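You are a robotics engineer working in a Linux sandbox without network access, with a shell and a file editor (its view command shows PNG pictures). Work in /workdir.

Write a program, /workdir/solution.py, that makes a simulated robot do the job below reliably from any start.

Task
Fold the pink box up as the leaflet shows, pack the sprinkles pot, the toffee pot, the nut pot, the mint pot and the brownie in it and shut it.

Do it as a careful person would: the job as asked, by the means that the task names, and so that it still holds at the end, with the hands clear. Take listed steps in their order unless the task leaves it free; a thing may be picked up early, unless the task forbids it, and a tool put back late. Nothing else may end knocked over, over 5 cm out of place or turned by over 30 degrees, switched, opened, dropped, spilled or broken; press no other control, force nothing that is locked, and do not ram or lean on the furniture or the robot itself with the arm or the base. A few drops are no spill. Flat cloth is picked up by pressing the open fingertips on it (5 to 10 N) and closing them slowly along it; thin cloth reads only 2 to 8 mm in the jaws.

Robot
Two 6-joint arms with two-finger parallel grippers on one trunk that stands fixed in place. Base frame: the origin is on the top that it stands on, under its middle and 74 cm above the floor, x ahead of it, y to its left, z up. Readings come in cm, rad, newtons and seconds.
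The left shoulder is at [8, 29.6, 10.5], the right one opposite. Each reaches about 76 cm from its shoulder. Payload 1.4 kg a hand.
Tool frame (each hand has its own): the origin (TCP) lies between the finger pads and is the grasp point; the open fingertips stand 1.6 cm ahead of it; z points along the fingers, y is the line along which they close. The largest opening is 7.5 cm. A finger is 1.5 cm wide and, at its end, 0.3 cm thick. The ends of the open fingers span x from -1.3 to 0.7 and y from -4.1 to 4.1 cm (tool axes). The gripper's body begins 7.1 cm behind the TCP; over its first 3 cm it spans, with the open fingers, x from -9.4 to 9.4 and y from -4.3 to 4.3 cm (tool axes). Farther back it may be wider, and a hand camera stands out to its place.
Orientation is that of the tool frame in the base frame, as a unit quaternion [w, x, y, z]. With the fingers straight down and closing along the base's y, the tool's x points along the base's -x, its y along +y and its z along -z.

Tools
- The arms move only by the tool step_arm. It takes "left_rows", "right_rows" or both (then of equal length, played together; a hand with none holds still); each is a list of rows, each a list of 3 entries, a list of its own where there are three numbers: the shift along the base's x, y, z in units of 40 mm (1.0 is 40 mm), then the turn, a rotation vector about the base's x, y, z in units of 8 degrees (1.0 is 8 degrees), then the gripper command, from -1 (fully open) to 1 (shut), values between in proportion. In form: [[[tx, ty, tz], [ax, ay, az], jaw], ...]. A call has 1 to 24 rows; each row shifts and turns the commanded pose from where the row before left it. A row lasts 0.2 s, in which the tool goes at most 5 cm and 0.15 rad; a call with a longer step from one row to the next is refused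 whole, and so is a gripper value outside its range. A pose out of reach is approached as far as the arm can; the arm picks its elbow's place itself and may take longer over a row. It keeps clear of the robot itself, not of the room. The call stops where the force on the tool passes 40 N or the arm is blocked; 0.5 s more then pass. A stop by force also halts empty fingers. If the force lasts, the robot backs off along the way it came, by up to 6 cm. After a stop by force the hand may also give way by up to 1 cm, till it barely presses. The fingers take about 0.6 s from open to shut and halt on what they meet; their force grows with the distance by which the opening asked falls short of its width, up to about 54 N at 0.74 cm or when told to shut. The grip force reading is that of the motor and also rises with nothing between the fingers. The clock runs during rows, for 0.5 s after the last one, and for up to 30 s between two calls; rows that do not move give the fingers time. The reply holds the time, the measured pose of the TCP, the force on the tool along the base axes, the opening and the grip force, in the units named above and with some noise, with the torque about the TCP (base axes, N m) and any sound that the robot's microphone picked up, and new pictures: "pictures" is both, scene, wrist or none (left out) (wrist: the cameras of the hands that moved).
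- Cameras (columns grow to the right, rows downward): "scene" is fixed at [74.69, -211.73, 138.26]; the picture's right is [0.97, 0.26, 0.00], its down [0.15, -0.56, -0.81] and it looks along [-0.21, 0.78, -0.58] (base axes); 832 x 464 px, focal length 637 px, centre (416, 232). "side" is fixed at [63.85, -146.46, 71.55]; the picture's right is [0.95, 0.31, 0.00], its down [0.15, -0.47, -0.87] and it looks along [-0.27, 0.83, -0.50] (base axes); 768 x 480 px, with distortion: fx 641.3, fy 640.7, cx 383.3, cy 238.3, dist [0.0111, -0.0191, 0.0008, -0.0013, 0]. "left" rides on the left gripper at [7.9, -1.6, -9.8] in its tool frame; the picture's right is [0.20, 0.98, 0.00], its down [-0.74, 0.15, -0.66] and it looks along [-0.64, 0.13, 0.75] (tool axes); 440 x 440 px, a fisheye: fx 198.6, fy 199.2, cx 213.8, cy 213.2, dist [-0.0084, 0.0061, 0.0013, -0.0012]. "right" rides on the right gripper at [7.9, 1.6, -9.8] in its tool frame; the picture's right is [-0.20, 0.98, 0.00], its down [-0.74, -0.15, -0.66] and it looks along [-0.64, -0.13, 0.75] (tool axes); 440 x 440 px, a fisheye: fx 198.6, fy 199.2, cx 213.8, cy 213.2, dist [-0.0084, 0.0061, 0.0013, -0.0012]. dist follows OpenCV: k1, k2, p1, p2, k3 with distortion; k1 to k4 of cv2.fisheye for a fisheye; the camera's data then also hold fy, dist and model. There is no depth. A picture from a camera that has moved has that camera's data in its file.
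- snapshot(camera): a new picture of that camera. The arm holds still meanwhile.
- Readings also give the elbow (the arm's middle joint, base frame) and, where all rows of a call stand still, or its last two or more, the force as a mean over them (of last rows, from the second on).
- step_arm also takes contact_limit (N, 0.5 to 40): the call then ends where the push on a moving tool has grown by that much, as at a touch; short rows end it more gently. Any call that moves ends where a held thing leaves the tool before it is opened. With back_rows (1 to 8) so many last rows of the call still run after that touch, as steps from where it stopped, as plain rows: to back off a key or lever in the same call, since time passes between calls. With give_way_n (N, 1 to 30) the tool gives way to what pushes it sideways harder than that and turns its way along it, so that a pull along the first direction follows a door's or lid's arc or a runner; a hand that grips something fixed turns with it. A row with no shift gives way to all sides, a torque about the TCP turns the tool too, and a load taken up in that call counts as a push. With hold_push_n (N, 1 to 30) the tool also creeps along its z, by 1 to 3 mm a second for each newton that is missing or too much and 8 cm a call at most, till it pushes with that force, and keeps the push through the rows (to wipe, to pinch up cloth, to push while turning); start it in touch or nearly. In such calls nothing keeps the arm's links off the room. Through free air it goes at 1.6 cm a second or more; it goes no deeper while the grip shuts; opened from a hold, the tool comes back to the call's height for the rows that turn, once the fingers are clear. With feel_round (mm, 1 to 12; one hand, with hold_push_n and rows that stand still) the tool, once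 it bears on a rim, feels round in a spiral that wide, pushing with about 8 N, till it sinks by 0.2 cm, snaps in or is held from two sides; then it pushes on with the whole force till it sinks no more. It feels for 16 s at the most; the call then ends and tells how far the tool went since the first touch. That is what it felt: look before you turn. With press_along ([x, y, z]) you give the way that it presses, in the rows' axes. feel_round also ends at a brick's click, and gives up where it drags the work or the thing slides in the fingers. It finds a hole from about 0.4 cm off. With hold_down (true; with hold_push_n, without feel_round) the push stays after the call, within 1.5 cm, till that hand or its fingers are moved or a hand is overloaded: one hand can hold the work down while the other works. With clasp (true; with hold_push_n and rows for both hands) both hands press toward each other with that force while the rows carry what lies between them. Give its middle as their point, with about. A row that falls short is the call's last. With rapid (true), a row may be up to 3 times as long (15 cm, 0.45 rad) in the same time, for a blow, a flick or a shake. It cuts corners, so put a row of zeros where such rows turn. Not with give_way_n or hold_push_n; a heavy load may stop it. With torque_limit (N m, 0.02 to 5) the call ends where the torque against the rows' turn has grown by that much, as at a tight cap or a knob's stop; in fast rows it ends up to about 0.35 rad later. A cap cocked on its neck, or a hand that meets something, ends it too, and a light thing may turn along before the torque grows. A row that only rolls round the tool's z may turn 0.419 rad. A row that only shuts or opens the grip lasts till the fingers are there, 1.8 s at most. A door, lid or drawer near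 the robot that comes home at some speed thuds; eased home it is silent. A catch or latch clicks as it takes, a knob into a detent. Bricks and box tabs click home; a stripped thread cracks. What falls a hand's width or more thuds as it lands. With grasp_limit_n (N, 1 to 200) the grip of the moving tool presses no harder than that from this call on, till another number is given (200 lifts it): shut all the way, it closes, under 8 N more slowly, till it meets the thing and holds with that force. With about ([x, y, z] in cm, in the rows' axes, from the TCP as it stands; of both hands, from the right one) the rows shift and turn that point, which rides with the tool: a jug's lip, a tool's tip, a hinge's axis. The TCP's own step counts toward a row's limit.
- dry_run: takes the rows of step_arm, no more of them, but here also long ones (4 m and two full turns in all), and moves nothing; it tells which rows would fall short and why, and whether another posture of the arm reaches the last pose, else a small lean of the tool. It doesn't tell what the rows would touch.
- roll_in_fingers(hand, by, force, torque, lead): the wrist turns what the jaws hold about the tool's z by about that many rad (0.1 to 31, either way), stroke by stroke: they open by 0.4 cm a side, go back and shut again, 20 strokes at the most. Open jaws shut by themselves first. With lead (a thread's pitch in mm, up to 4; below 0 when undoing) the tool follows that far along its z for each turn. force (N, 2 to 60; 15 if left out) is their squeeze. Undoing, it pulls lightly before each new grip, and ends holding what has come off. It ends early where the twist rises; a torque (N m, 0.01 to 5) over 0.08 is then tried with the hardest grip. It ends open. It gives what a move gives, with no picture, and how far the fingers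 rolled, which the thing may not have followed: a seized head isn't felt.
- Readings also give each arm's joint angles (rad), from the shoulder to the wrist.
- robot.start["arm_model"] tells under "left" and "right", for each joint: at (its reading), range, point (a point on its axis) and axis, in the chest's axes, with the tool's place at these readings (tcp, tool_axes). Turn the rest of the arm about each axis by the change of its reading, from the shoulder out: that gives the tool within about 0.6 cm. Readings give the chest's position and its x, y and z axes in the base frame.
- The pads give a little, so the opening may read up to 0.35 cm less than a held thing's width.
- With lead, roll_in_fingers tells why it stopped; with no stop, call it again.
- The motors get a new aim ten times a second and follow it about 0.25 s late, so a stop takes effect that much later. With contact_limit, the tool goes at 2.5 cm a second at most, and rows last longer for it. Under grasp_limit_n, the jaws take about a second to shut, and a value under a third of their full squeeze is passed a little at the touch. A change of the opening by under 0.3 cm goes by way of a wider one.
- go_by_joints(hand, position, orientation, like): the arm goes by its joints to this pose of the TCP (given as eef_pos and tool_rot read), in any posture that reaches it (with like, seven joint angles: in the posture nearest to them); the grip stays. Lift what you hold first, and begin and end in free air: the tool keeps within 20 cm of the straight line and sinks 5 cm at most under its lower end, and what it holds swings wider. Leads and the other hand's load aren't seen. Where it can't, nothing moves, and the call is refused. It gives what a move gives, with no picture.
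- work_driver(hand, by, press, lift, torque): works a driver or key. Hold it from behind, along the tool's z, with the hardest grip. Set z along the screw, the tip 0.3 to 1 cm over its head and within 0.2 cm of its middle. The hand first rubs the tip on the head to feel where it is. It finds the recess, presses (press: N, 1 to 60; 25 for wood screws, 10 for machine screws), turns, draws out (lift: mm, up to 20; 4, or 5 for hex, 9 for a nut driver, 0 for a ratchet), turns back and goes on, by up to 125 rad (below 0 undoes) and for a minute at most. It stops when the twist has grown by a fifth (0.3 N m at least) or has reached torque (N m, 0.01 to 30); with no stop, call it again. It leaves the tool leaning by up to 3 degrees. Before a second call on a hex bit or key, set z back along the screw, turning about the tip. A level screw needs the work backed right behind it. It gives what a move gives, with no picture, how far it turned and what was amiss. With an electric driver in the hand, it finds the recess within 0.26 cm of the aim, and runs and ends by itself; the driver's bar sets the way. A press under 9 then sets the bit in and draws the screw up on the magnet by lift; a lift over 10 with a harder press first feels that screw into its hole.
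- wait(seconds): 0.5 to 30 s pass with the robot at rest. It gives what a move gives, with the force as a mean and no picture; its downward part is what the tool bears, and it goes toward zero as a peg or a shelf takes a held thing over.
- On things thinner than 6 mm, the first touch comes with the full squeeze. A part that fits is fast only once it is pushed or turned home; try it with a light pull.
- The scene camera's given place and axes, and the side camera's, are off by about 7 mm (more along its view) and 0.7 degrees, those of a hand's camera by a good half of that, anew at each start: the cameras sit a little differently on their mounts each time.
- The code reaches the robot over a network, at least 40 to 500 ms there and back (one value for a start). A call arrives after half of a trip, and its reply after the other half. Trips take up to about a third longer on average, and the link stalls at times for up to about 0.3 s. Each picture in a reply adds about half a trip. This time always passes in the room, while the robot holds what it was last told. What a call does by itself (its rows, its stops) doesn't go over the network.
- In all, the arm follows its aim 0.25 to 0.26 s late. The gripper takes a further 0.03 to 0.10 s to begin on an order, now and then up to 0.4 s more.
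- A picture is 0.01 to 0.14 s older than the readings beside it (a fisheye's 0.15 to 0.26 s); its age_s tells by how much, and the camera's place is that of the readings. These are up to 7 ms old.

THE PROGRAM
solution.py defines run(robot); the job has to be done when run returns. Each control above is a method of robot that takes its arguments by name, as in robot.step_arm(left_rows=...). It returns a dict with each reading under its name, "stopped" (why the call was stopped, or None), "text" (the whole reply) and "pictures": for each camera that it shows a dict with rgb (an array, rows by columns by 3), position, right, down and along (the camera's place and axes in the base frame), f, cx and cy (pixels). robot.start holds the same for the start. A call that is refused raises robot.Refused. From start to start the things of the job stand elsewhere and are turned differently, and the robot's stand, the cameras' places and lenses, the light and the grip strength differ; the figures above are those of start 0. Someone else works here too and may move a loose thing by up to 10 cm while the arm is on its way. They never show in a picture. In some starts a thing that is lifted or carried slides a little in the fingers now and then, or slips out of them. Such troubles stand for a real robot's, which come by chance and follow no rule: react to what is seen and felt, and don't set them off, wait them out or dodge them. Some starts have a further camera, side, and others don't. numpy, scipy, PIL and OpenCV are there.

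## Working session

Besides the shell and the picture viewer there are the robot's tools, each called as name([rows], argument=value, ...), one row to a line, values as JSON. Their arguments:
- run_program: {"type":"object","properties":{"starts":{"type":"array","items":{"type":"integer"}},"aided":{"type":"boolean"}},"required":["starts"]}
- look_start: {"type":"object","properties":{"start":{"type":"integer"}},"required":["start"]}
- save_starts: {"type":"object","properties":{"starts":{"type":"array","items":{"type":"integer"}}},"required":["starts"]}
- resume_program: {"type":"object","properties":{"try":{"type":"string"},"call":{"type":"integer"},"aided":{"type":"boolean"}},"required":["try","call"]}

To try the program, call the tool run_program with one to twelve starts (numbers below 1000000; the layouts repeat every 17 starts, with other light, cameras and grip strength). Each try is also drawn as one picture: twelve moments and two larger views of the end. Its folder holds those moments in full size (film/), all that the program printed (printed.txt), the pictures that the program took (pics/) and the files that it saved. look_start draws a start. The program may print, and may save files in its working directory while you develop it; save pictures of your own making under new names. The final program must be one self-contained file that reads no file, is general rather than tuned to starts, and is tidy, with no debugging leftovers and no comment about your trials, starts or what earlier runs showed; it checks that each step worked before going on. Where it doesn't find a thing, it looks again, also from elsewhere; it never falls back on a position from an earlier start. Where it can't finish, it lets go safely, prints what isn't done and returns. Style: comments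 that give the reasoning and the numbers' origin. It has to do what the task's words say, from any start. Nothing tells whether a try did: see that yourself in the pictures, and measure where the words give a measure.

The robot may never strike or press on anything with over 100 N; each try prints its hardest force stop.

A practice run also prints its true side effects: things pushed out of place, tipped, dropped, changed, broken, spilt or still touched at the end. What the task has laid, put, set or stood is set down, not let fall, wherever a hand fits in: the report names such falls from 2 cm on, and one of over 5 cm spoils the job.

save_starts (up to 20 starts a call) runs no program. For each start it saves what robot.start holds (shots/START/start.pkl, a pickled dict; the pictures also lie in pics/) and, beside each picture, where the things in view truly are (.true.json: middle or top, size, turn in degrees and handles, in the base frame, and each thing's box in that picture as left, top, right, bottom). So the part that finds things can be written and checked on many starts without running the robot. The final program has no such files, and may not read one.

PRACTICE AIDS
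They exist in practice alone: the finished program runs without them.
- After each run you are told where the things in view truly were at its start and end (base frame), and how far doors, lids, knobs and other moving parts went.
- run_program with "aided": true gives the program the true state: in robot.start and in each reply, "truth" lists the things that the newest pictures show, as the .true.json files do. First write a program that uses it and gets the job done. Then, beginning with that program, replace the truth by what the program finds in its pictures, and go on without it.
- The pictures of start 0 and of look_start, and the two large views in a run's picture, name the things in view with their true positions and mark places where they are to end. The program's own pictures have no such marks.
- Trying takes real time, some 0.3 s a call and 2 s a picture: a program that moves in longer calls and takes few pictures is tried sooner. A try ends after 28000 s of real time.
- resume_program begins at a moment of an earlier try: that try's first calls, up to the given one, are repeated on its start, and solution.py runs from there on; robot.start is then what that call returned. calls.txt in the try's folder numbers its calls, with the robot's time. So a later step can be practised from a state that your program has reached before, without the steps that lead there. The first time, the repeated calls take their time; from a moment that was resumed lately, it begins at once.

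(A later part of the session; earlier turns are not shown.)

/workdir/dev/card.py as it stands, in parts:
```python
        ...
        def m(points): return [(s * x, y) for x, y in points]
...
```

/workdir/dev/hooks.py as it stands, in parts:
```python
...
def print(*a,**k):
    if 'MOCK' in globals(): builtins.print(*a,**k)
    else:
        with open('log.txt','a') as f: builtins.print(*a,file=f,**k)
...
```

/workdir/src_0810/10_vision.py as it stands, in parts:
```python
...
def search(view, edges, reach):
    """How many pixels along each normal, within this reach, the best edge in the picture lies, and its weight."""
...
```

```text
truly, at the start (base frame, cm): pink box middle [26.3, -39.1, 0.2], turned 55.0 degrees; sprinkles pot middle [42.8, -24.3, 1.4], turned -168.0 degrees; pink box inside top [26.2, -39.0, 0.3], turned 55.0 degrees; toffee pot middle [24.5, -3.5, 1.4], turned -76.0 degrees; nut pot middle [48.5, -54.1, 1.4], turned 12.0 degrees; mint pot middle [44.2, -69.0, 1.4], turned -23.0 degrees; brownie middle [56.0, -42.5, 1.2], turned -126.0 degrees; pink box left side middle [19.8, -48.2, 0.2], turned to 0.0 degrees (shut 90.0, open 0.0); pink box left back ear middle [10.3, -41.5, 0.2], turned to 0.0 degrees (shut 90.0, open 0.0); pink box left front ear middle [29.4, -55.0, 0.2], turned to -0.0 degrees (shut 90.0, open 0.0); black shaft seal middle [28.3, 15.6, 0.7], turned -43.0 degrees; pink box back wall middle [16.7, -32.3, 0.2], turned to -0.0 degrees (shut 90.0, open 0.0); pink box front wall middle [35.9, -45.8, 0.2], turned to -0.0 degrees (shut 90.0, open 0.0); pink box wall top middle [38.2, -47.5, 0.2], turned to -0.0 degrees (shut 90.0, open 0.0); pink box left lid wing middle [1.4, -33.9, 0.2], turned to 0.0 degrees (shut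 90.0, open 0.0); pink box inner wall middle [40.6, -49.2, 0.2], turned to -0.0 degrees (shut 90.0, open 0.0)
truly, at the end (base frame, cm): pink box middle [31.8, -37.1, 0.2], turned 31.0 degrees; sprinkles pot middle [33.4, -31.1, 1.7], turned -101.0 degrees; pink box inside top [31.7, -36.9, 0.3], turned 31.0 degrees; toffee pot middle [25.9, -35.3, 1.7], turned 112.0 degrees; nut pot middle [30.7, -42.0, 1.7], turned -67.0 degrees; mint pot middle [37.5, -38.3, 1.7], turned 28.0 degrees; brownie middle [31.5, -36.7, 1.5], turned -105.0 degrees; pink box lid middle [31.5, -36.5, 5.5], turned to 90.6 degrees (shut 90.0, open 0.0); pink box wall top middle [36.4, -44.6, 5.3], turned to 78.1 degrees (shut 90.0, open 0.0); pink box right lid wing middle [38.6, -32.6, 3.5], turned to 92.4 degrees (shut 90.0, open 0.0); pink box lid flap middle [36.0, -43.9, 3.7], turned to 88.9 degrees (shut 90.0, open 0.0); pink box left lid wing middle [24.7, -41.0, 3.5], turned to 91.2 degrees (shut 90.0, open 0.0); pink box right side middle [39.3, -32.6, 2.7], turned to 89.5 degrees (shut 90.0, open 0.0); pink box inner wall middle [36.2, -44.3, 2.9], turned to 100.9 degrees (shut 90.0, open 0.0); pink box left side middle [24.4, -41.5, 2.7], turned to 90.3 degrees (shut 90.0, open 0.0); pink box back wall middle [27.0, -29.1, 2.7], turned to 87.7 degrees (shut 90.0, open 0.0)
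truly, parts that move: pink box left side turns from 90 (shut) to 0 (open) degrees: 0 at the start, -0.1 to 137.4 on the way, 90.3 at the end; pink box left back ear turns from 90 (shut) to 0 (open) degrees: 0 at the start, -5.6 to 172 on the way, 92.2 at the end; pink box left front ear turns from 90 (shut) to 0 (open) degrees: -0 at the start, -6 to 172 on the way, 89.6 at the end; pink box back wall turns from 90 (shut) to 0 (open) degrees: -0 at the start, -2.4 to 90.6 on the way, 87.7 at the end; pink box front wall turns from 90 (shut) to 0 (open) degrees: -0 at the start, -0 to 90.7 on the way, 89.6 at the end; pink box wall top turns from 90 (shut) to 0 (open) degrees: -0 at the start, -0 to 87.9 on the way, 78.1 at the end; pink box left lid wing turns from 90 (shut) to 0 (open) degrees: 0 at the start, 0 to 165.6 on the way, 91.2 at the end; pink box inner wall turns from 90 (shut) to 0 (open) degrees: -0 at the start, -0 to 108.7 on the way, 100.9 at the end

start 70: the program ran to its end; ended at 1466 s after 715 calls; force stops 1, the hardest at 43 N; side effects: none; picture: runs/078_start70/film.png
truly, at the start (base frame, cm): pink box middle [30.5, -24.3, 0.2], turned 56.0 degrees; sprinkles pot middle [34.8, -53.0, 1.4], turned -60.0 degrees; pink box inside top [30.4, -24.2, 0.3], turned 56.0 degrees; toffee pot middle [22.9, 6.5, 1.4], turned 92.0 degrees; nut pot middle [63.5, -57.9, 1.4], turned -28.0 degrees; mint pot middle [49.3, -52.5, 1.4], turned 53.0 degrees; brownie middle [54.3, -47.4, 1.2], turned 122.0 degrees; black shaft seal middle [28.3, 15.6, 0.7], turned -43.0 degrees; pink box left side middle [24.2, -33.5, 0.2], turned to 0.0 degrees (shut 90.0, open 0.0); pink box left front ear middle [33.9, -40.2, 0.2],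 turned to -0.0 degrees (shut 90.0, open 0.0); pink box left back ear middle [14.6, -26.9, 0.2], turned to 0.0 degrees (shut 90.0, open 0.0); pink box right lid wing middle [17.1, -2.7, 0.2], turned to 0.0 degrees (shut 90.0, open 0.0); pink box front wall middle [40.2, -30.9, 0.2], turned to -0.0 degrees (shut 90.0, open 0.0); pink box wall top middle [42.6, -32.6, 0.2], turned to -0.0 degrees (shut 90.0, open 0.0); pink box inner wall middle [44.9, -34.2, 0.2], turned to 0.0 degrees (shut 90.0, open 0.0); pink box left lid wing middle [5.6, -19.5, 0.2], turned to 0.0 degrees (shut 90.0, open 0.0)
truly, at the end (base frame, cm): pink box middle [32.4, -37.2, 0.2], turned 32.0 degrees; sprinkles pot middle [61.6, -43.7, 1.4], turned -14.0 degrees; pink box inside top [32.3, -37.0, 0.3], turned 32.0 degrees; toffee pot middle [22.9, 6.5, 1.4], turned 92.0 degrees; nut pot middle [68.1, -41.4, 1.4], turned 8.0 degrees; mint pot middle [61.7, -50.8, 1.4], turned 50.0 degrees; brownie middle [32.1, -36.8, 1.5], turned 76.0 degrees; pink box lid flap middle [16.2, -11.0, 7.4], turned to 81.3 degrees (shut 90.0, open 0.0); pink box right lid wing middle [27.7, -13.7, 5.4], turned to 87.0 degrees (shut 90.0, open 0.0); black shaft seal middle [28.3, 15.6, 0.7], turned -43.0 degrees; pink box lid middle [20.5, -18.0, 3.4], turned to -1.8 degrees (shut 90.0, open 0.0); pink box left lid wing middle [13.5, -22.5, 5.4], turned to 86.6 degrees (shut 90.0, open 0.0); pink box back wall middle [26.3, -27.3, 0.8], turned to 14.6 degrees (shut 90.0, open 0.0); pink box right back ear middle [32.7, -26.5, 2.7], turned to 88.9 degrees (shut 90.0, open 0.0); box leaflet middle [49.0, -8.4, 13.3], turned -38.0 degrees; pink box left back ear middle [22.9, -32.8, 2.8], turned to 92.8 degrees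 (shut 90.0, open 0.0)
truly, parts that move: pink box left side turns from 90 (shut) to 0 (open) degrees: 0 at the start, -0.2 to 137.8 on the way, 89 at the end; pink box left front ear turns from 90 (shut) to 0 (open) degrees: -0 at the start, -8.9 to 172 on the way, 89.6 at the end; pink box left back ear turns from 90 (shut) to 0 (open) degrees: 0 at the start, -7.9 to 172 on the way, 92.8 at the end; pink box right lid wing turns from 90 (shut) to 0 (open) degrees: 0 at the start, 0 to 162.9 on the way, 87 at the end; pink box front wall turns from 90 (shut) to 0 (open) degrees: -0 at the start, -6.9 to 90.7 on the way, 89.5 at the end; pink box wall top turns from 90 (shut) to 0 (open) degrees: -0 at the start, -0 to 93.1 on the way, 79.5 at the end; pink box inner wall turns from 90 (shut) to 0 (open) degrees: 0 at the start, 0 to 108.7 on the way, 99.5 at the end; pink box left lid wing turns from 90 (shut) to 0 (open) degrees: 0 at the start, 0 to 161.9 on the way, 86.6 at the end
ABORT GiveUp('the things cannot all be packed')

start 71: the program ran to its end; ended at 1522 s after 790 calls; force stops 0; side effects: none; picture: runs/078_start71/film.png
truly, at the start (base frame, cm): pink box middle [28.0, -39.6, 0.2], turned 65.0 degrees; sprinkles pot middle [63.9, -45.2, 1.4], turned -133.0 degrees; pink box inside top [27.8, -39.6, 0.3], turned 65.0 degrees; toffee pot middle [25.9, -4.9, 1.4], turned -165.0 degrees; nut pot middle [50.9, -29.2, 1.4], turned 129.0 degrees; mint pot middle [53.1, -51.7, 1.4], turned 152.0 degrees; brownie middle [54.9, -60.0, 1.2], turned -46.0 degrees; pink box left side middle [23.2, -49.8, 0.2], turned to 0.0 degrees (shut 90.0, open 0.0); pink box left back ear middle [12.6, -44.8, 0.2], turned to 0.0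 degrees (shut 90.0, open 0.0); black shaft seal middle [28.3, 15.6, 0.7], turned -43.0 degrees; pink box left front ear middle [33.8, -54.8, 0.2], turned to -0.0 degrees (shut 90.0, open 0.0); pink box back wall middle [17.4, -34.6, 0.2], turned to -0.0 degrees (shut 90.0, open 0.0); pink box left lid wing middle [2.6, -39.0, 0.2], turned to 0.0 degrees (shut 90.0, open 0.0); pink box front wall middle [38.6, -44.6, 0.2], turned to -0.0 degrees (shut 90.0, open 0.0); pink box lid middle [7.2, -29.9, 0.2], turned to 0.0 degrees (shut 90.0, open 0.0); pink box wall top middle [41.2, -45.9, 0.2], turned to -0.0 degrees (shut 90.0, open 0.0)
truly, at the end (base frame, cm): pink box middle [34.9, -43.7, 0.2], turned 29.0 degrees; sprinkles pot middle [40.9, -45.4, 1.7], turned -127.0 degrees; pink box inside top [34.8, -43.6, 0.3], turned 29.0 degrees; toffee pot middle [28.9, -41.5, 1.7], turned 15.0 degrees; nut pot middle [36.6, -37.8, 1.7], turned -144.0 degrees; mint pot middle [33.6, -48.7, 1.7], turned 87.0 degrees; brownie middle [34.6, -43.1, 1.5], turned -15.0 degrees; pink box wall top middle [39.2, -51.5, 5.3], turned to 76.4 degrees (shut 90.0, open 0.0); pink box inner wall middle [39.0, -51.1, 2.9], turned to 102.6 degrees (shut 90.0, open 0.0); pink box front wall middle [39.3, -51.8, 2.7], turned to 89.6 degrees (shut 90.0, open 0.0); pink box right front ear middle [44.2, -48.7, 2.8], turned to 89.6 degrees (shut 90.0, open 0.0); pink box left side middle [27.3, -48.0, 2.7], turned to 88.5 degrees (shut 90.0, open 0.0); pink box right side middle [42.5, -39.5, 2.7], turned to 88.7 degrees (shut 90.0, open 0.0); pink box left back ear middle [25.6, -39.0, 2.8], turned to 93.6 degrees (shut 90.0, open 0.0); pink box right back ear middle [35.8, -33.2, 2.8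], turned to 91.4 degrees (shut 90.0, open 0.0); pink box back wall middle [29.5, -34.1, 1.9], turned to 42.6 degrees (shut 90.0, open 0.0)
truly, parts that move: pink box left side turns from 90 (shut) to 0 (open) degrees: 0 at the start, -0.2 to 137.6 on the way, 88.5 at the end; pink box left back ear turns from 90 (shut) to 0 (open) degrees: 0 at the start, -6.4 to 172 on the way, 93.6 at the end; pink box left front ear turns from 90 (shut) to 0 (open) degrees: -0 at the start, -7 to 172 on the way, 89.9 at the end; pink box back wall turns from 90 (shut) to 0 (open) degrees: -0 at the start, -17 to 91.2 on the way, 42.6 at the end; pink box left lid wing turns from 90 (shut) to 0 (open) degrees: 0 at the start, 0 to 161.8 on the way, 76.3 at the end; pink box front wall turns from 90 (shut) to 0 (open) degrees: -0 at the start, -0 to 90.7 on the way, 89.6 at the end; pink box lid turns from 90 (shut) to 0 (open) degrees: 0 at the start, -3.3 to 40.8 on the way, 27.3 at the end; pink box wall top turns from 90 (shut) to 0 (open) degrees: -0 at the start, -0 to 85.4 on the way, 76.4 at the end
ABORT GiveUp('the lid does not stay shut')

start 72: the program ran to its end; ended at 516 s after 304 calls; force stops 0; side effects: none; picture: runs/078_start72/film.png
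truly, at the start (base frame, cm): pink box middle [21.2, -21.1, 0.2], turned 47.0 degrees; sprinkles pot middle [50.4, -45.2, 1.4], turned 98.0 degrees; pink box inside top [21.1, -21.0, 0.3], turned 47.0 degrees; toffee pot middle [18.2, 1.6, 1.4], turned 178.0 degrees; nut pot middle [37.9, -56.3, 1.4], turned -170.0 degrees; mint pot middle [43.0, -49.7, 1.4], turned -138.0 degrees; brownie middle [51.9, -26.7, 1.2], turned 58.0 degrees; pink box left front ear middle [22.2, -37.3, 0.2], turned to -0.0 degrees (shut 90.0, open 0.0); pink box left side middle [13.6, -29.4, 0.2], turned to 0.0 degrees (shut 90.0, open 0.0); pink box inner wall middle [34.0, -33.0, 0.2], turned to 0.0 degrees (shut 90.0, open 0.0); pink box wall top middle [31.9, -31.0, 0.2], turned to -0.0 degrees (shut 90.0, open 0.0); pink box front wall middle [29.8, -29.1, 0.2], turned to -0.0 degrees (shut 90.0, open 0.0); black shaft seal middle [21.2, 22.6, 0.7], turned -43.0 degrees; box leaflet middle [39.5, 4.1, 13.3], turned -37.0 degrees; pink box left back ear middle [5.0, -21.5, 0.2], turned to 0.0 degrees (shut 90.0, open 0.0); pink box right front ear middle [37.4, -20.9, 0.2], turned to -0.0 degrees (shut 90.0, open 0.0)
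truly, at the end (base frame, cm): pink box middle [16.5, -29.1, 0.2], turned 50.0 degrees; sprinkles pot middle [62.5, -50.2, 1.4], turned 127.0 degrees; pink box inside top [16.4, -28.9, 0.3], turned 50.0 degrees; toffee pot middle [61.6, -33.9, 1.4], turned 103.0 degrees; nut pot middle [66.5, -38.9, 1.4], turned -145.0 degrees; mint pot middle [62.8, -43.6, 1.4], turned -123.0 degrees; brownie middle [67.7, -31.6, 1.2], turned 87.0 degrees; pink box front wall middle [25.5, -36.6, 0.2], turned to 0.1 degrees (shut 90.0, open 0.0); pink box left front ear middle [18.3, -45.2, 0.2], turned to 0.0 degrees (shut 90.0, open 0.0); pink box wall top middle [27.7, -38.5, 0.2], turned to 0.0 degrees (shut 90.0, open 0.0); pink box inner wall middle [29.8, -40.3, 0.2], turned to -0.0 degrees (shut 90.0, open 0.0); pink box left side middle [9.3, -37.6, 0.2], turned to -0.0 degrees (shut 90.0, open 0.0); pink box right front ear middle [32.2, -28.4, 2.0], turned to 17.8 degrees (shut 90.0, open 0.0); pink box right side middle [23.6, -20.7, 1.2], turned to 24.9 degrees (shut 90.0, open 0.0); pink box left back ear middle [0.3, -30.1, 0.2], turned to 0.3 degrees (shut 90.0, open 0.0); pink box back wall middle [7.5, -21.5, 0.2], turned to -0.0 degrees (shut 90.0, open 0.0)
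truly, parts that move: pink box left front ear turns from 90 (shut) to 0 (open) degrees: -0 at the start, -0 to 0.7 on the way, 0 at the end; pink box left side turns from 90 (shut) to 0 (open) degrees: 0 at the start, 0 to 0.5 on the way, -0 at the end; pink box inner wall turns from 90 (shut) to 0 (open) degrees: 0 at the start, 0 to 0 on the way, -0 at the end; pink box wall top turns from 90 (shut) to 0 (open) degrees: -0 at the start, -0 to -0 on the way, 0 at the end; pink box front wall turns from 90 (shut) to 0 (open) degrees: -0 at the start, -0 to 0.2 on the way, 0.1 at the end; pink box left back ear turns from 90 (shut) to 0 (open) degrees: 0 at the start, 0 to 0.4 on the way, 0.3 at the end; pink box right front ear turns from 90 (shut) to 0 (open) degrees: -0 at the start, -0 to 47.5 on the way, 17.8 at the end; pink box right side turns from 90 (shut) to 0 (open) degrees: 0 at the start, -0.1 to 31.8 on the way, 24.9 at the end
ABORT GiveUp('a side wall cannot be lifted')

start 73: the program ran to its end; ended at 95 s after 47 calls; force stops 0; side effects: none; picture: runs/078_start73/film.png
truly, at the start (base frame, cm): pink box middle [19.9, -19.2, 0.2], turned 50.0 degrees; sprinkles pot middle [52.1, -25.0, 1.4], turned 136.0 degrees; pink box inside top [19.8, -19.1, 0.3], turned 50.0 degrees; toffee pot middle [22.7, -0.8, 1.4], turned 71.0 degrees; nut pot middle [27.9, -47.9, 1.4], turned -104.0 degrees; mint pot middle [55.9, -35.8, 1.4], turned 45.0 degrees; brownie middle [40.3, -53.4, 1.2], turned 22.0 degrees; pink box left front ear middle [21.8, -35.3, 0.2], turned to -0.0 degrees (shut 90.0, open 0.0); pink box left side middle [12.8, -27.8, 0.2], turned to 0.0 degrees (shut 90.0, open 0.0); black shaft seal middle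 [21.2, 22.6, 0.7], turned -43.0 degrees; pink box inner wall middle [33.4, -30.4, 0.2], turned to 0.0 degrees (shut 90.0, open 0.0); pink box wall top middle [31.2, -28.6, 0.2], turned to -0.0 degrees (shut 90.0, open 0.0); pink box front wall middle [29.0, -26.7, 0.2], turned to -0.0 degrees (shut 90.0, open 0.0); box leaflet middle [44.8, 3.8, 13.3], turned -46.0 degrees; pink box left back ear middle [3.8, -20.3, 0.2], turned to 0.0 degrees (shut 90.0, open 0.0); pink box right lid wing middle [8.6, 3.5, 0.2], turned to 0.0 degrees (shut 90.0, open 0.0)
truly, at the end (base frame, cm): pink box middle [19.9, -19.2, 0.2], turned 50.0 degrees; sprinkles pot middle [52.1, -25.0, 1.4], turned 136.0 degrees; pink box inside top [19.8, -19.1, 0.3], turned 50.0 degrees; toffee pot middle [22.7, -0.8, 1.4], turned 71.0 degrees; mint pot middle [55.9, -35.8, 1.4], turned 45.0 degrees; brownie middle [40.3, -53.4, 1.2], turned 22.0 degrees; pink box right lid wing middle [8.6, 3.5, 0.2], turned to 0.0 degrees (shut 90.0, open 0.0); pink box right back ear middle [18.1, -3.1, 0.2], turned to 0.0 degrees (shut 90.0, open 0.0); pink box lid middle [2.3, -4.5, 0.2], turned to 0.0 degrees (shut 90.0, open 0.0); pink box back wall middle [10.9, -11.7, 0.2], turned to -0.0 degrees (shut 90.0, open 0.0); pink box lid flap middle [-5.9, 2.4, 0.2], turned to 0.0 degrees (shut 90.0, open 0.0); pink box right side middle [27.1, -10.6, 0.2], turned to 0.0 degrees (shut 90.0, open 0.0); pink box left lid wing middle [-4.5, -12.1, 0.2], turned to 0.0 degrees (shut 90.0, open 0.0); pink box left back ear middle [3.8, -20.3, 0.2], turned to 0.0 degrees (shut 90.0, open 0.0); black shaft seal middle [21.2, 22.6, 0.7], turned -43.0 degrees; box leaflet middle [44.8, 3.8, 13.3], turned -46.0 degrees
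truly, parts that move: pink box left front ear turns from 90 (shut) to 0 (open) degrees: -0 at the start, -0 to -0 on the way, -0 at the end; pink box left side turns from 90 (shut) to 0 (open) degrees: 0 at the start, 0 to 0 on the way, 0 at the end; pink box inner wall turns from 90 (shut) to 0 (open) degrees: 0 at the start, 0 to 0 on the way, 0 at the end; pink box wall top turns from 90 (shut) to 0 (open) degrees: -0 at the start, -0 to -0 on the way, -0 at the end; pink box front wall turns from 90 (shut) to 0 (open) degrees: -0 at the start, -0 to -0 on the way, -0 at the end; pink box left back ear turns from 90 (shut) to 0 (open) degrees: 0 at the start, 0 to 0 on the way, 0 at the end; pink box right lid wing turns from 90 (shut) to 0 (open) degrees: 0 at the start, 0 to 0 on the way, 0 at the end; pink box right front ear turns from 90 (shut) to 0 (open) degrees: -0 at the start, -0 to -0 on the way, -0 at the end
ABORT GiveUp('not all five things are to be seen')

start 77: the program ran to its end; ended at 644 s after 285 calls; force stops 0; side effects: kit box left dust is still touched; picture: runs/078_start77/film.png
truly, at the start (base frame, cm): pink box middle [27.6, -28.6, 0.2], turned 55.0 degrees; sprinkles pot middle [55.1, -45.6, 1.4], turned -38.0 degrees; pink box inside top [27.5, -28.5, 0.3], turned 55.0 degrees; toffee pot middle [20.1, 0.4, 1.4], turned -152.0 degrees; nut pot middle [35.6, -57.5, 1.4], turned 55.0 degrees; mint pot middle [42.3, -67.2, 1.4], turned -33.0 degrees; brownie middle [63.3, -55.0, 1.2], turned 154.0 degrees; black shaft seal middle [28.3, 15.6, 0.7], turned -43.0 degrees; pink box left side middle [21.1, -37.8, 0.2], turned to 0.0 degrees (shut 90.0, open 0.0); pink box left front ear middle [30.8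, -44.5, 0.2], turned to -0.0 degrees (shut 90.0, open 0.0); pink box left back ear middle [11.6, -31.0, 0.2], turned to 0.0 degrees (shut 90.0, open 0.0); pink box front wall middle [37.2, -35.3, 0.2], turned to -0.0 degrees (shut 90.0, open 0.0); pink box wall top middle [39.6, -37.0, 0.2], turned to -0.0 degrees (shut 90.0, open 0.0); pink box inner wall middle [41.9, -38.6, 0.2], turned to 0.0 degrees (shut 90.0, open 0.0); pink box back wall middle [18.0, -21.8, 0.2], turned to -0.0 degrees (shut 90.0, open 0.0); pink box left lid wing middle [2.7, -23.6, 0.2], turned to 0.0 degrees (shut 90.0, open 0.0)
truly, at the end (base frame, cm): pink box middle [35.9, -37.8, 0.9], turned 34.0 degrees; sprinkles pot middle [60.3, -43.2, 1.4], turned -34.0 degrees; pink box inside top [35.8, -37.6, 1.1], turned 34.0 degrees; toffee pot middle [23.4, 3.5, 1.4], turned -164.0 degrees; nut pot middle [18.7, 7.8, 1.4], turned -161.0 degrees; mint pot middle [61.2, -36.1, 1.4], turned -4.0 degrees; brownie middle [63.3, -55.0, 1.2], turned 154.0 degrees; pink box left front ear middle [34.6, -49.3, 3.9], turned to 94.1 degrees (shut 90.0, open 0.0); pink box right front ear middle [47.0, -41.0, 4.1], turned to 93.5 degrees (shut 90.0, open 0.0); pink box left side middle [27.7, -43.5, 2.9], turned to 58.9 degrees (shut 90.0, open 0.0); pink box front wall middle [42.4, -47.4, 0.9], turned to 17.6 degrees (shut 90.0, open 0.0); pink box right side middle [44.2, -32.4, 3.3], turned to 60.1 degrees (shut 90.0, open 0.0); pink box wall top middle [44.0, -49.8, 1.6], turned to 0.9 degrees (shut 90.0, open 0.0); pink box left back ear middle [25.0, -35.1, 5.0], turned to 95.0 degrees (shut 90.0, open 0.0); pink box right back ear middle [37.4, -26.6, 5.2], turned to 92.4 degrees (shut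 90.0, open 0.0); pink box inner wall middle [45.5, -52.0, 2.4], turned to 1.0 degrees (shut 90.0, open 0.0)
truly, parts that move: pink box left side turns from 90 (shut) to 0 (open) degrees: 0 at the start, -0.2 to 138.1 on the way, 58.9 at the end; pink box left front ear turns from 90 (shut) to 0 (open) degrees: -0 at the start, -7.6 to 172 on the way, 94.1 at the end; pink box left back ear turns from 90 (shut) to 0 (open) degrees: 0 at the start, -6.8 to 172 on the way, 95 at the end; pink box front wall turns from 90 (shut) to 0 (open) degrees: -0 at the start, -0 to 42.4 on the way, 17.6 at the end; pink box wall top turns from 90 (shut) to 0 (open) degrees: -0 at the start, -0 to 1 on the way, 0.9 at the end; pink box inner wall turns from 90 (shut) to 0 (open) degrees: 0 at the start, 0 to 1.3 on the way, 1 at the end; pink box back wall turns from 90 (shut) to 0 (open) degrees: -0 at the start, -14 to 5.1 on the way, 0.2 at the end; pink box left lid wing turns from 90 (shut) to 0 (open) degrees: 0 at the start, 0 to 0.1 on the way, 0.1 at the end
ABORT GiveUp('the box is not to be seen')

start 78: the program ran to its end; ended at 1531 s after 737 calls; force stops 0; side effects: none; picture: runs/078_start78/film.png
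truly, at the start (base frame, cm): pink box middle [24.4, -39.4, 0.2], turned 50.0 degrees; sprinkles pot middle [62.1, -66.4, 1.4], turned -49.0 degrees; pink box inside top [24.3, -39.3, 0.3], turned 50.0 degrees; toffee pot middle [19.6, 0.2, 1.4], turned -134.0 degrees; nut pot middle [47.2, -52.9, 1.4], turned -135.0 degrees; mint pot middle [50.6, -38.4, 1.4], turned 155.0 degrees; brownie middle [61.9, -39.0, 1.2], turned -82.0 degrees; pink box left side middle [17.1, -48.0, 0.2], turned to 0.0 degrees (shut 90.0, open 0.0); pink box left front ear middle [26.1, -55.6, 0.2], turned to -0.0 degrees (shut 90.0, open 0.0); pink box left back ear middle [8.3, -40.4, 0.2], turned to 0.0 degrees (shut 90.0, open 0.0); black shaft seal middle [28.3, 15.6, 0.7], turned -43.0 degrees; pink box front wall middle [33.4, -47.0, 0.2], turned to -0.0 degrees (shut 90.0, open 0.0); pink box wall top middle [35.6, -48.9, 0.2], turned to -0.0 degrees (shut 90.0, open 0.0); pink box back wall middle [15.5, -31.8, 0.2], turned to -0.0 degrees (shut 90.0, open 0.0); pink box inner wall middle [37.7, -50.7, 0.2], turned to -0.0 degrees (shut 90.0, open 0.0); pink box left lid wing middle [0.1, -32.2, 0.2], turned to 0.0 degrees (shut 90.0, open 0.0)
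truly, at the end (base frame, cm): pink box middle [32.6, -36.0, 0.2], turned 33.0 degrees; sprinkles pot middle [38.2, -36.7, 1.7], turned -47.0 degrees; pink box inside top [32.5, -35.9, 0.3], turned 33.0 degrees; toffee pot middle [26.5, -34.2, 1.7], turned 84.0 degrees; nut pot middle [31.6, -40.6, 1.7], turned 130.0 degrees; mint pot middle [34.0, -29.8, 1.7], turned -164.0 degrees; brownie middle [32.3, -35.4, 1.5], turned -102.0 degrees; pink box lid middle [32.2, -35.4, 5.5], turned to 90.6 degrees (shut 90.0, open 0.0); pink box wall top middle [37.5, -43.4, 5.3], turned to 79.8 degrees (shut 90.0, open 0.0); pink box right lid wing middle [39.3, -31.2, 3.5], turned to 89.5 degrees (shut 90.0, open 0.0); pink box lid flap middle [37.1, -42.7, 3.7], turned to 88.9 degrees (shut 90.0, open 0.0); pink box left lid wing middle [25.6, -40.3, 3.5], turned to 90.8 degrees (shut 90.0, open 0.0); pink box right side middle [39.9, -31.2, 2.7], turned to 89.6 degrees (shut 90.0, open 0.0); pink box inner wall middle [37.3, -43.1, 2.9], turned to 99.3 degrees (shut 90.0, open 0.0); pink box back wall middle [27.5, -28.3, 2.7], turned to 87.6 degrees (shut 90.0, open 0.0); pink box left side middle [25.4, -40.8, 2.7], turned to 90.2 degrees (shut 90.0, open 0.0)
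truly, parts that move: pink box left side turns from 90 (shut) to 0 (open) degrees: 0 at the start, 0 to 136.2 on the way, 90.2 at the end; pink box left front ear turns from 90 (shut) to 0 (open) degrees: -0 at the start, -5.1 to 172 on the way, 89.6 at the end; pink box left back ear turns from 90 (shut) to 0 (open) degrees: 0 at the start, -4.9 to 172 on the way, 91.9 at the end; pink box front wall turns from 90 (shut) to 0 (open) degrees: -0 at the start, -0 to 90.6 on the way, 89.5 at the end; pink box wall top turns from 90 (shut) to 0 (open) degrees: -0 at the start, -0 to 96.6 on the way, 79.8 at the end; pink box back wall turns from 90 (shut) to 0 (open) degrees: -0 at the start, -1.9 to 90.6 on the way, 87.6 at the end; pink box inner wall turns from 90 (shut) to 0 (open) degrees: -0 at the start, -0 to 108.7 on the way, 99.3 at the end; pink box left lid wing turns from 90 (shut) to 0 (open) degrees: 0 at the start, 0 to 165 on the way, 90.8 at the end

start 79: the program ran to its end; ended at 1876 s after 923 calls; force stops 0; side effects: none; picture: runs/078_start79/film.png
truly, at the start (base frame, cm): pink box middle [25.6, -36.6, 0.2], turned 42.0 degrees; sprinkles pot middle [46.2, -58.3, 1.4], turned -21.0 degrees; pink box inside top [25.5, -36.4, 0.3], turned 42.0 degrees; toffee pot middle [23.2, -4.7, 1.4], turned -68.0 degrees; nut pot middle [49.8, -38.4, 1.4], turned -44.0 degrees; mint pot middle [58.8, -67.3, 1.4], turned 92.0 degrees; brownie middle [62.3, -38.6, 1.2], turned 147.0 degrees; pink box left front ear middle [25.1, -52.8, 0.2], turned to -0.0 degrees (shut 90.0, open 0.0); pink box left side middle [17.2, -44.1, 0.2], turned to 0.0 degrees (shut 90.0, open 0.0); black shaft seal middle [28.3, 15.6, 0.7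], turned -43.0 degrees; pink box left back ear middle [9.5, -35.4, 0.2], turned to 0.0 degrees (shut 90.0, open 0.0); pink box front wall middle [33.4, -45.3, 0.2], turned to -0.0 degrees (shut 90.0, open 0.0); pink box wall top middle [35.4, -47.5, 0.2], turned to -0.0 degrees (shut 90.0, open 0.0); pink box inner wall middle [37.3, -49.6, 0.2], turned to 0.0 degrees (shut 90.0, open 0.0); pink box back wall middle [17.8, -27.8, 0.2], turned to -0.0 degrees (shut 90.0, open 0.0); pink box left lid wing middle [2.5, -26.1, 0.2], turned to 0.0 degrees (shut 90.0, open 0.0)
truly, at the end (base frame, cm): pink box middle [33.6, -42.3, 0.2], turned 25.0 degrees; sprinkles pot middle [39.1, -44.3, 1.7], turned 4.0 degrees; pink box inside top [33.5, -42.1, 0.3], turned 25.0 degrees; toffee pot middle [27.5, -39.6, 1.7], turned 126.0 degrees; nut pot middle [35.9, -35.7, 1.7], turned 89.0 degrees; mint pot middle [32.3, -47.4, 1.7], turned 16.0 degrees; brownie middle [34.0, -41.6, 1.5], turned 71.0 degrees; pink box wall top middle [37.4, -50.3, 5.3], turned to 80.5 degrees (shut 90.0, open 0.0); pink box inner wall middle [37.2, -50.0, 2.9], turned to 98.6 degrees (shut 90.0, open 0.0); pink box front wall middle [37.5, -50.6, 2.7], turned to 89.5 degrees (shut 90.0, open 0.0); pink box left side middle [25.7, -46.0, 2.7], turned to 88.6 degrees (shut 90.0, open 0.0); pink box right side middle [41.5, -38.6, 2.7], turned to 88.9 degrees (shut 90.0, open 0.0); pink box left back ear middle [24.6, -37.1, 2.8], turned to 95.9 degrees (shut 90.0, open 0.0); pink box right back ear middle [35.1, -31.9, 2.8], turned to 91.8 degrees (shut 90.0, open 0.0); pink box back wall middle [28.8, -32.3, 1.8], turned to 41.2 degrees (shut 90.0, open 0.0); pink box left lid wing middle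 [18.9, -31.7, 12.3], turned to 75.6 degrees (shut 90.0, open 0.0)
truly, parts that move: pink box left front ear turns from 90 (shut) to 0 (open) degrees: -0 at the start, -6.3 to 172 on the way, 89.9 at the end; pink box left side turns from 90 (shut) to 0 (open) degrees: 0 at the start, -0.2 to 137.6 on the way, 88.6 at the end; pink box left back ear turns from 90 (shut) to 0 (open) degrees: 0 at the start, -6 to 172 on the way, 95.9 at the end; pink box front wall turns from 90 (shut) to 0 (open) degrees: -0 at the start, -0 to 90.7 on the way, 89.5 at the end; pink box wall top turns from 90 (shut) to 0 (open) degrees: -0 at the start, -0 to 88.7 on the way, 80.5 at the end; pink box inner wall turns from 90 (shut) to 0 (open) degrees: 0 at the start, 0 to 111 on the way, 98.6 at the end; pink box back wall turns from 90 (shut) to 0 (open) degrees: -0 at the start, -18.5 to 91.1 on the way, 41.2 at the end; pink box left lid wing turns from 90 (shut) to 0 (open) degrees: 0 at the start, 0 to 157.5 on the way, 75.6 at the end
ABORT GiveUp('the lid does not stay shut')

start 80: the program ran to its end; ended at 1596 s after 794 calls; force stops 0; side effects: none; picture: runs/078_start80/film.png
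truly, at the start (base frame, cm): pink box middle [30.0, -38.1, 0.2], turned 73.0 degrees; sprinkles pot middle [46.1, -47.8, 1.7], turned 45.0 degrees; pink box inside top [29.8, -38.1, 0.3], turned 73.0 degrees; toffee pot middle [17.3, 2.8, 1.4], turned 23.0 degrees; nut pot middle [62.6, -33.1, 1.4], turned 45.0 degrees; mint pot middle [60.1, -40.7, 1.4], turned 120.0 degrees; brownie middle [47.4, -22.8, 1.2], turned 31.0 degrees; pink box left back ear middle [15.5, -45.3, 0.2], turned to 0.0 degrees (shut 90.0, open 0.0); pink box left side middle [26.6, -48.8, 0.2], turned to 0.0 degrees (shut 90.0, open 0.0); black shaft seal middle [28.3, 15.6, 0.7], turned -43.0 degrees; pink box left lid wing middle [4.7, -41.0, 0.2], turned to 0.0 degrees (shut 90.0, open 0.0); pink box back wall middle [18.8, -34.6, 0.2], turned to -0.0 degrees (shut 90.0, open 0.0); pink box left front ear middle [37.9, -52.3, 0.2], turned to 0.0 degrees (shut 90.0, open 0.0); pink box lid middle [8.1, -31.3, 0.2], turned to -0.0 degrees (shut 90.0, open 0.0); pink box front wall middle [41.2, -41.6, 0.2], turned to -0.0 degrees (shut 90.0, open 0.0); pink box wall top middle [43.9, -42.4, 0.2], turned to -0.0 degrees (shut 90.0, open 0.0)
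truly, at the end (base frame, cm): pink box middle [31.6, -36.6, 0.2], turned 33.0 degrees; sprinkles pot middle [33.0, -31.4, 1.7], turned 178.0 degrees; pink box inside top [31.5, -36.4, 0.3], turned 33.0 degrees; toffee pot middle [25.5, -35.1, 1.7], turned -93.0 degrees; nut pot middle [37.2, -37.6, 1.7], turned 54.0 degrees; mint pot middle [30.7, -42.1, 1.7], turned 44.0 degrees; brownie middle [31.3, -36.3, 1.5], turned -12.0 degrees; pink box lid middle [31.3, -36.1, 5.0], turned to 92.4 degrees (shut 90.0, open 0.0); pink box wall top middle [36.4, -44.0, 5.3], turned to 78.5 degrees (shut 90.0, open 0.0); pink box right lid wing middle [38.3, -31.9, 2.9], turned to 90.7 degrees (shut 90.0, open 0.0); pink box left lid wing middle [24.5, -40.8, 2.9], turned to 88.0 degrees (shut 90.0, open 0.0); pink box left side middle [24.3, -41.3, 2.7], turned to 89.6 degrees (shut 90.0, open 0.0); pink box right side middle [38.8, -31.8, 2.7], turned to 89.5 degrees (shut 90.0, open 0.0); pink box inner wall middle [36.2, -43.7, 2.9], turned to 100.5 degrees (shut 90.0, open 0.0); pink box back wall middle [26.6, -28.9, 2.7], turned to 89.6 degrees (shut 90.0, open 0.0); pink box front wall middle [36.6, -44.2, 2.7], turned to 89.6 degrees (shut 90.0, open 0.0)
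truly, parts that move: pink box left back ear turns from 90 (shut) to 0 (open) degrees: 0 at the start, -7 to 172 on the way, 93.6 at the end; pink box left side turns from 90 (shut) to 0 (open) degrees: 0 at the start, -0.1 to 138.2 on the way, 89.6 at the end; pink box left lid wing turns from 90 (shut) to 0 (open) degrees: 0 at the start, 0 to 161.8 on the way, 88 at the end; pink box back wall turns from 90 (shut) to 0 (open) degrees: -0 at the start, -6.5 to 90.4 on the way, 89.6 at the end; pink box left front ear turns from 90 (shut) to 0 (open) degrees: 0 at the start, -7.7 to 172 on the way, 89.6 at the end; pink box lid turns from 90 (shut) to 0 (open) degrees: -0 at the start, -2.3 to 92.4 on the way, 92.4 at the end; pink box front wall turns from 90 (shut) to 0 (open) degrees: -0 at the start, -0 to 90.7 on the way, 89.6 at the end; pink box wall top turns from 90 (shut) to 0 (open) degrees: -0 at the start, -0 to 88.5 on the way, 78.5 at the end
```

```bash
cd /workdir; for s in 67 71 79 66 68 78 80; do echo "== $s"; awk '/saved far/{f=1} f{print}' runs/078_start$s/log.txt | grep -E "fit r" | grep -E "flap=[0-9]+~|wing[LR]=[0-9]+~" | python3 -c "
import sys,re
o=[]
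for l in sys.stdin:
    a,t=l.split('| T:'); m=re.search(r'(flap|wing[LR])=(-?\d+)~',a); tr=re.search(m[1]+r'=(-?\d+)',t); o.append(f'{m[1]} {m[2]}/{tr[1] if tr else None}')
print(', '.join(o))"; awk '/saved close/{f=1} f{print}' runs/078_start$s/log.txt | grep -E "peek|FAILED|ABORT" | sed 's/BOX.*tilt//; s/ear[A-Z]*=[0-9]* //g; s/front=[0-9]* //; s/inner=[0-9]* //' | cut -c1-150 | head -12; done
```

```text
== 67
flap 65/62, flap 76/72, flap 80/76, flap 90/85, wingL 67/65, wingR 71/70, wingL 89/83, wingR 89/85
#803    peek 0 flap=84 lid=-2 sideL=90 top=78 wingR=85
#809    peek 0 flap=84 lid=25 top=78 wingL=82 wingR=85
#815    peek 0 flap=84 lid=23 top=78 wingL=82 wingR=85
FAILED shut was stopped: the card does not give
#819    peek 5 flap=84 lid=41 top=78 wingL=77 wingR=85
#833    peek 0 sideL=88 sideR=89 top=77
#840    peek 0 flap=84 lid=30 top=77 wingL=77 wingR=85
#846    peek 0 flap=84 lid=29 top=77 wingL=77 wingR=85
FAILED shut was stopped: the card does not give
#851    peek 0 back=91 flap=84 lid=41 top=76 wingR=85
#868    peek 0 sideL=88 sideR=89 top=77
#876    peek 0 flap=84 lid=29 top=77 wingL=76 wingR=85
== 71
flap 66/62, flap 81/76, flap 85/80, wingL 63/59, wingR 73/70, wingL 91/85, wingR 87/86
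#698    peek 0 flap=80 lid=-2 sideL=90 top=78 wingR=86
#704    peek 0 flap=80 lid=28 top=78 wingL=85 wingR=86
#710    peek 0 flap=80 lid=26 top=77 wingL=85 wingR=86
FAILED shut was stopped: the card does not give
#714    peek 9 flap=80 lid=40 top=77 wingL=78 wingR=86
#728    peek 0 sideL=88 sideR=89 top=76
#734    peek 0 flap=80 lid=30 sideR=89 top=76 wingR=86
#740    peek 0 flap=80 lid=30 top=76 wingL=77 wingR=86
FAILED shut was stopped: the card does not give
#746    peek 0 flap=84 lid=41 sideR=89 top=76 wingR=86
#762    peek 0 sideL=88 sideR=89 top=76
#768    peek 0 flap=81 lid=29 sideR=89 top=76 wingR=86
== 79
flap 67/64, flap 82/77, flap 86/81, wingL 61/61, wingR 70/67, wingL 88/85, wingR 94/88
#820    peek 0 flap=81 sideL=91 sideR=89 top=88 wingR=88
#827    peek 0 flap=81 lid=24 top=88 wingL=85 wingR=88
#833    peek 0 flap=81 lid=22 top=87 wingL=85 wingR=88
FAILED shut was stopped: the card does not give
#838    peek 0 flap=81 lid=40 top=85 wingL=79 wingR=88
#855    peek 0 sideL=89 sideR=89 top=85
#863    peek 0 flap=82 lid=31 top=85 wingL=79 wingR=88
#869    peek 0 flap=82 lid=29 top=84 wingL=79 wingR=88
FAILED shut was stopped: the card does not give
#875    peek 0 flap=81 lid=41 top=83 wingR=88
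#893    peek 0 sideL=89 sideR=89 top=82
#901    peek 0 flap=82 lid=28 top=82 wingL=77 wingR=88
== 66
flap 66/62, flap 82/77, flap 88/83, wingL 67/65, wingR 75/72, wingL 89/88, wingR 87/84
#740    peek 0 flap=83 lid=-2 sideL=90 top=78 wingR=84
#748    peek 0 flap=83 lid=28 top=78 wingL=88 wingR=84
#754    peek 0 flap=83 lid=27 top=77 wingL=88 wingR=84
#763    peek 0 flap=109 lid=85 sideR=89 top=77 wingR=88
#769    peek 0 back=90 flap=89 lid=92 sideR=90 top=77 wingR=88
#780    peek 0 back=88 lid=94 sideL=90 sideR=90 top=77 wingL=88 wingR=88
== 68
flap 69/64, flap 89/83, wingL 64/61, wingR 76/71, wingL 101/91, wingR 99/92
#672    peek 0 flap=82 lid=-2 sideL=90 top=79 wingR=92
#680    peek 0 flap=82 lid=24 top=79 wingL=91 wingR=92
#686    peek 0 flap=82 lid=22 top=78 wingL=91 wingR=92
#695    peek 0 flap=106 lid=84 sideR=89 top=78 wingR=92
#701    peek 0 back=90 flap=89 lid=91 sideR=90 top=78 wingR=92
#712    peek 0 back=88 flap=89 lid=91 sideL=90 sideR=90 top=78 wingL=91 wingR=92
== 78
flap 68/64, flap 81/76, flap 89/84, wingL 67/66, wingR 73/71, wingL 96/91, wingR 98/90
#697    peek 0 flap=84 sideL=90 sideR=89 top=80 wingR=90
#705    peek 0 flap=84 lid=23 top=80 wingL=91 wingR=90
#711    peek 0 flap=84 lid=22 top=80 wingL=91 wingR=90
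#720    peek 0 flap=104 lid=80 sideR=89 top=80 wingR=90
#726    peek 0 back=91 flap=89 lid=92 sideR=90 top=80 wingR=90
#737    peek 0 back=88 flap=89 lid=91 sideL=90 sideR=90 top=80 wingL=91 wingR=90
== 80
flap 67/63, flap 79/74, flap 86/81, wingL 63/60, wingR 73/71, wingL 95/86, wingR 98/91
#754    peek 0 flap=81 lid=-2 sideL=90 top=80 wingR=91
#762    peek 0 flap=81 lid=26 top=80 wingL=86 wingR=91
#768    peek 0 flap=81 lid=24 top=78 wingL=86 wingR=91
#777    peek 0 flap=105 lid=81 sideR=89 top=78 wingR=91
#783    peek 0 back=90 lid=92 sideR=89 top=78 wingR=91
#794    peek 0 back=90 lid=92 sideL=90 sideR=90 top=78 wingL=88 wingR=91
```

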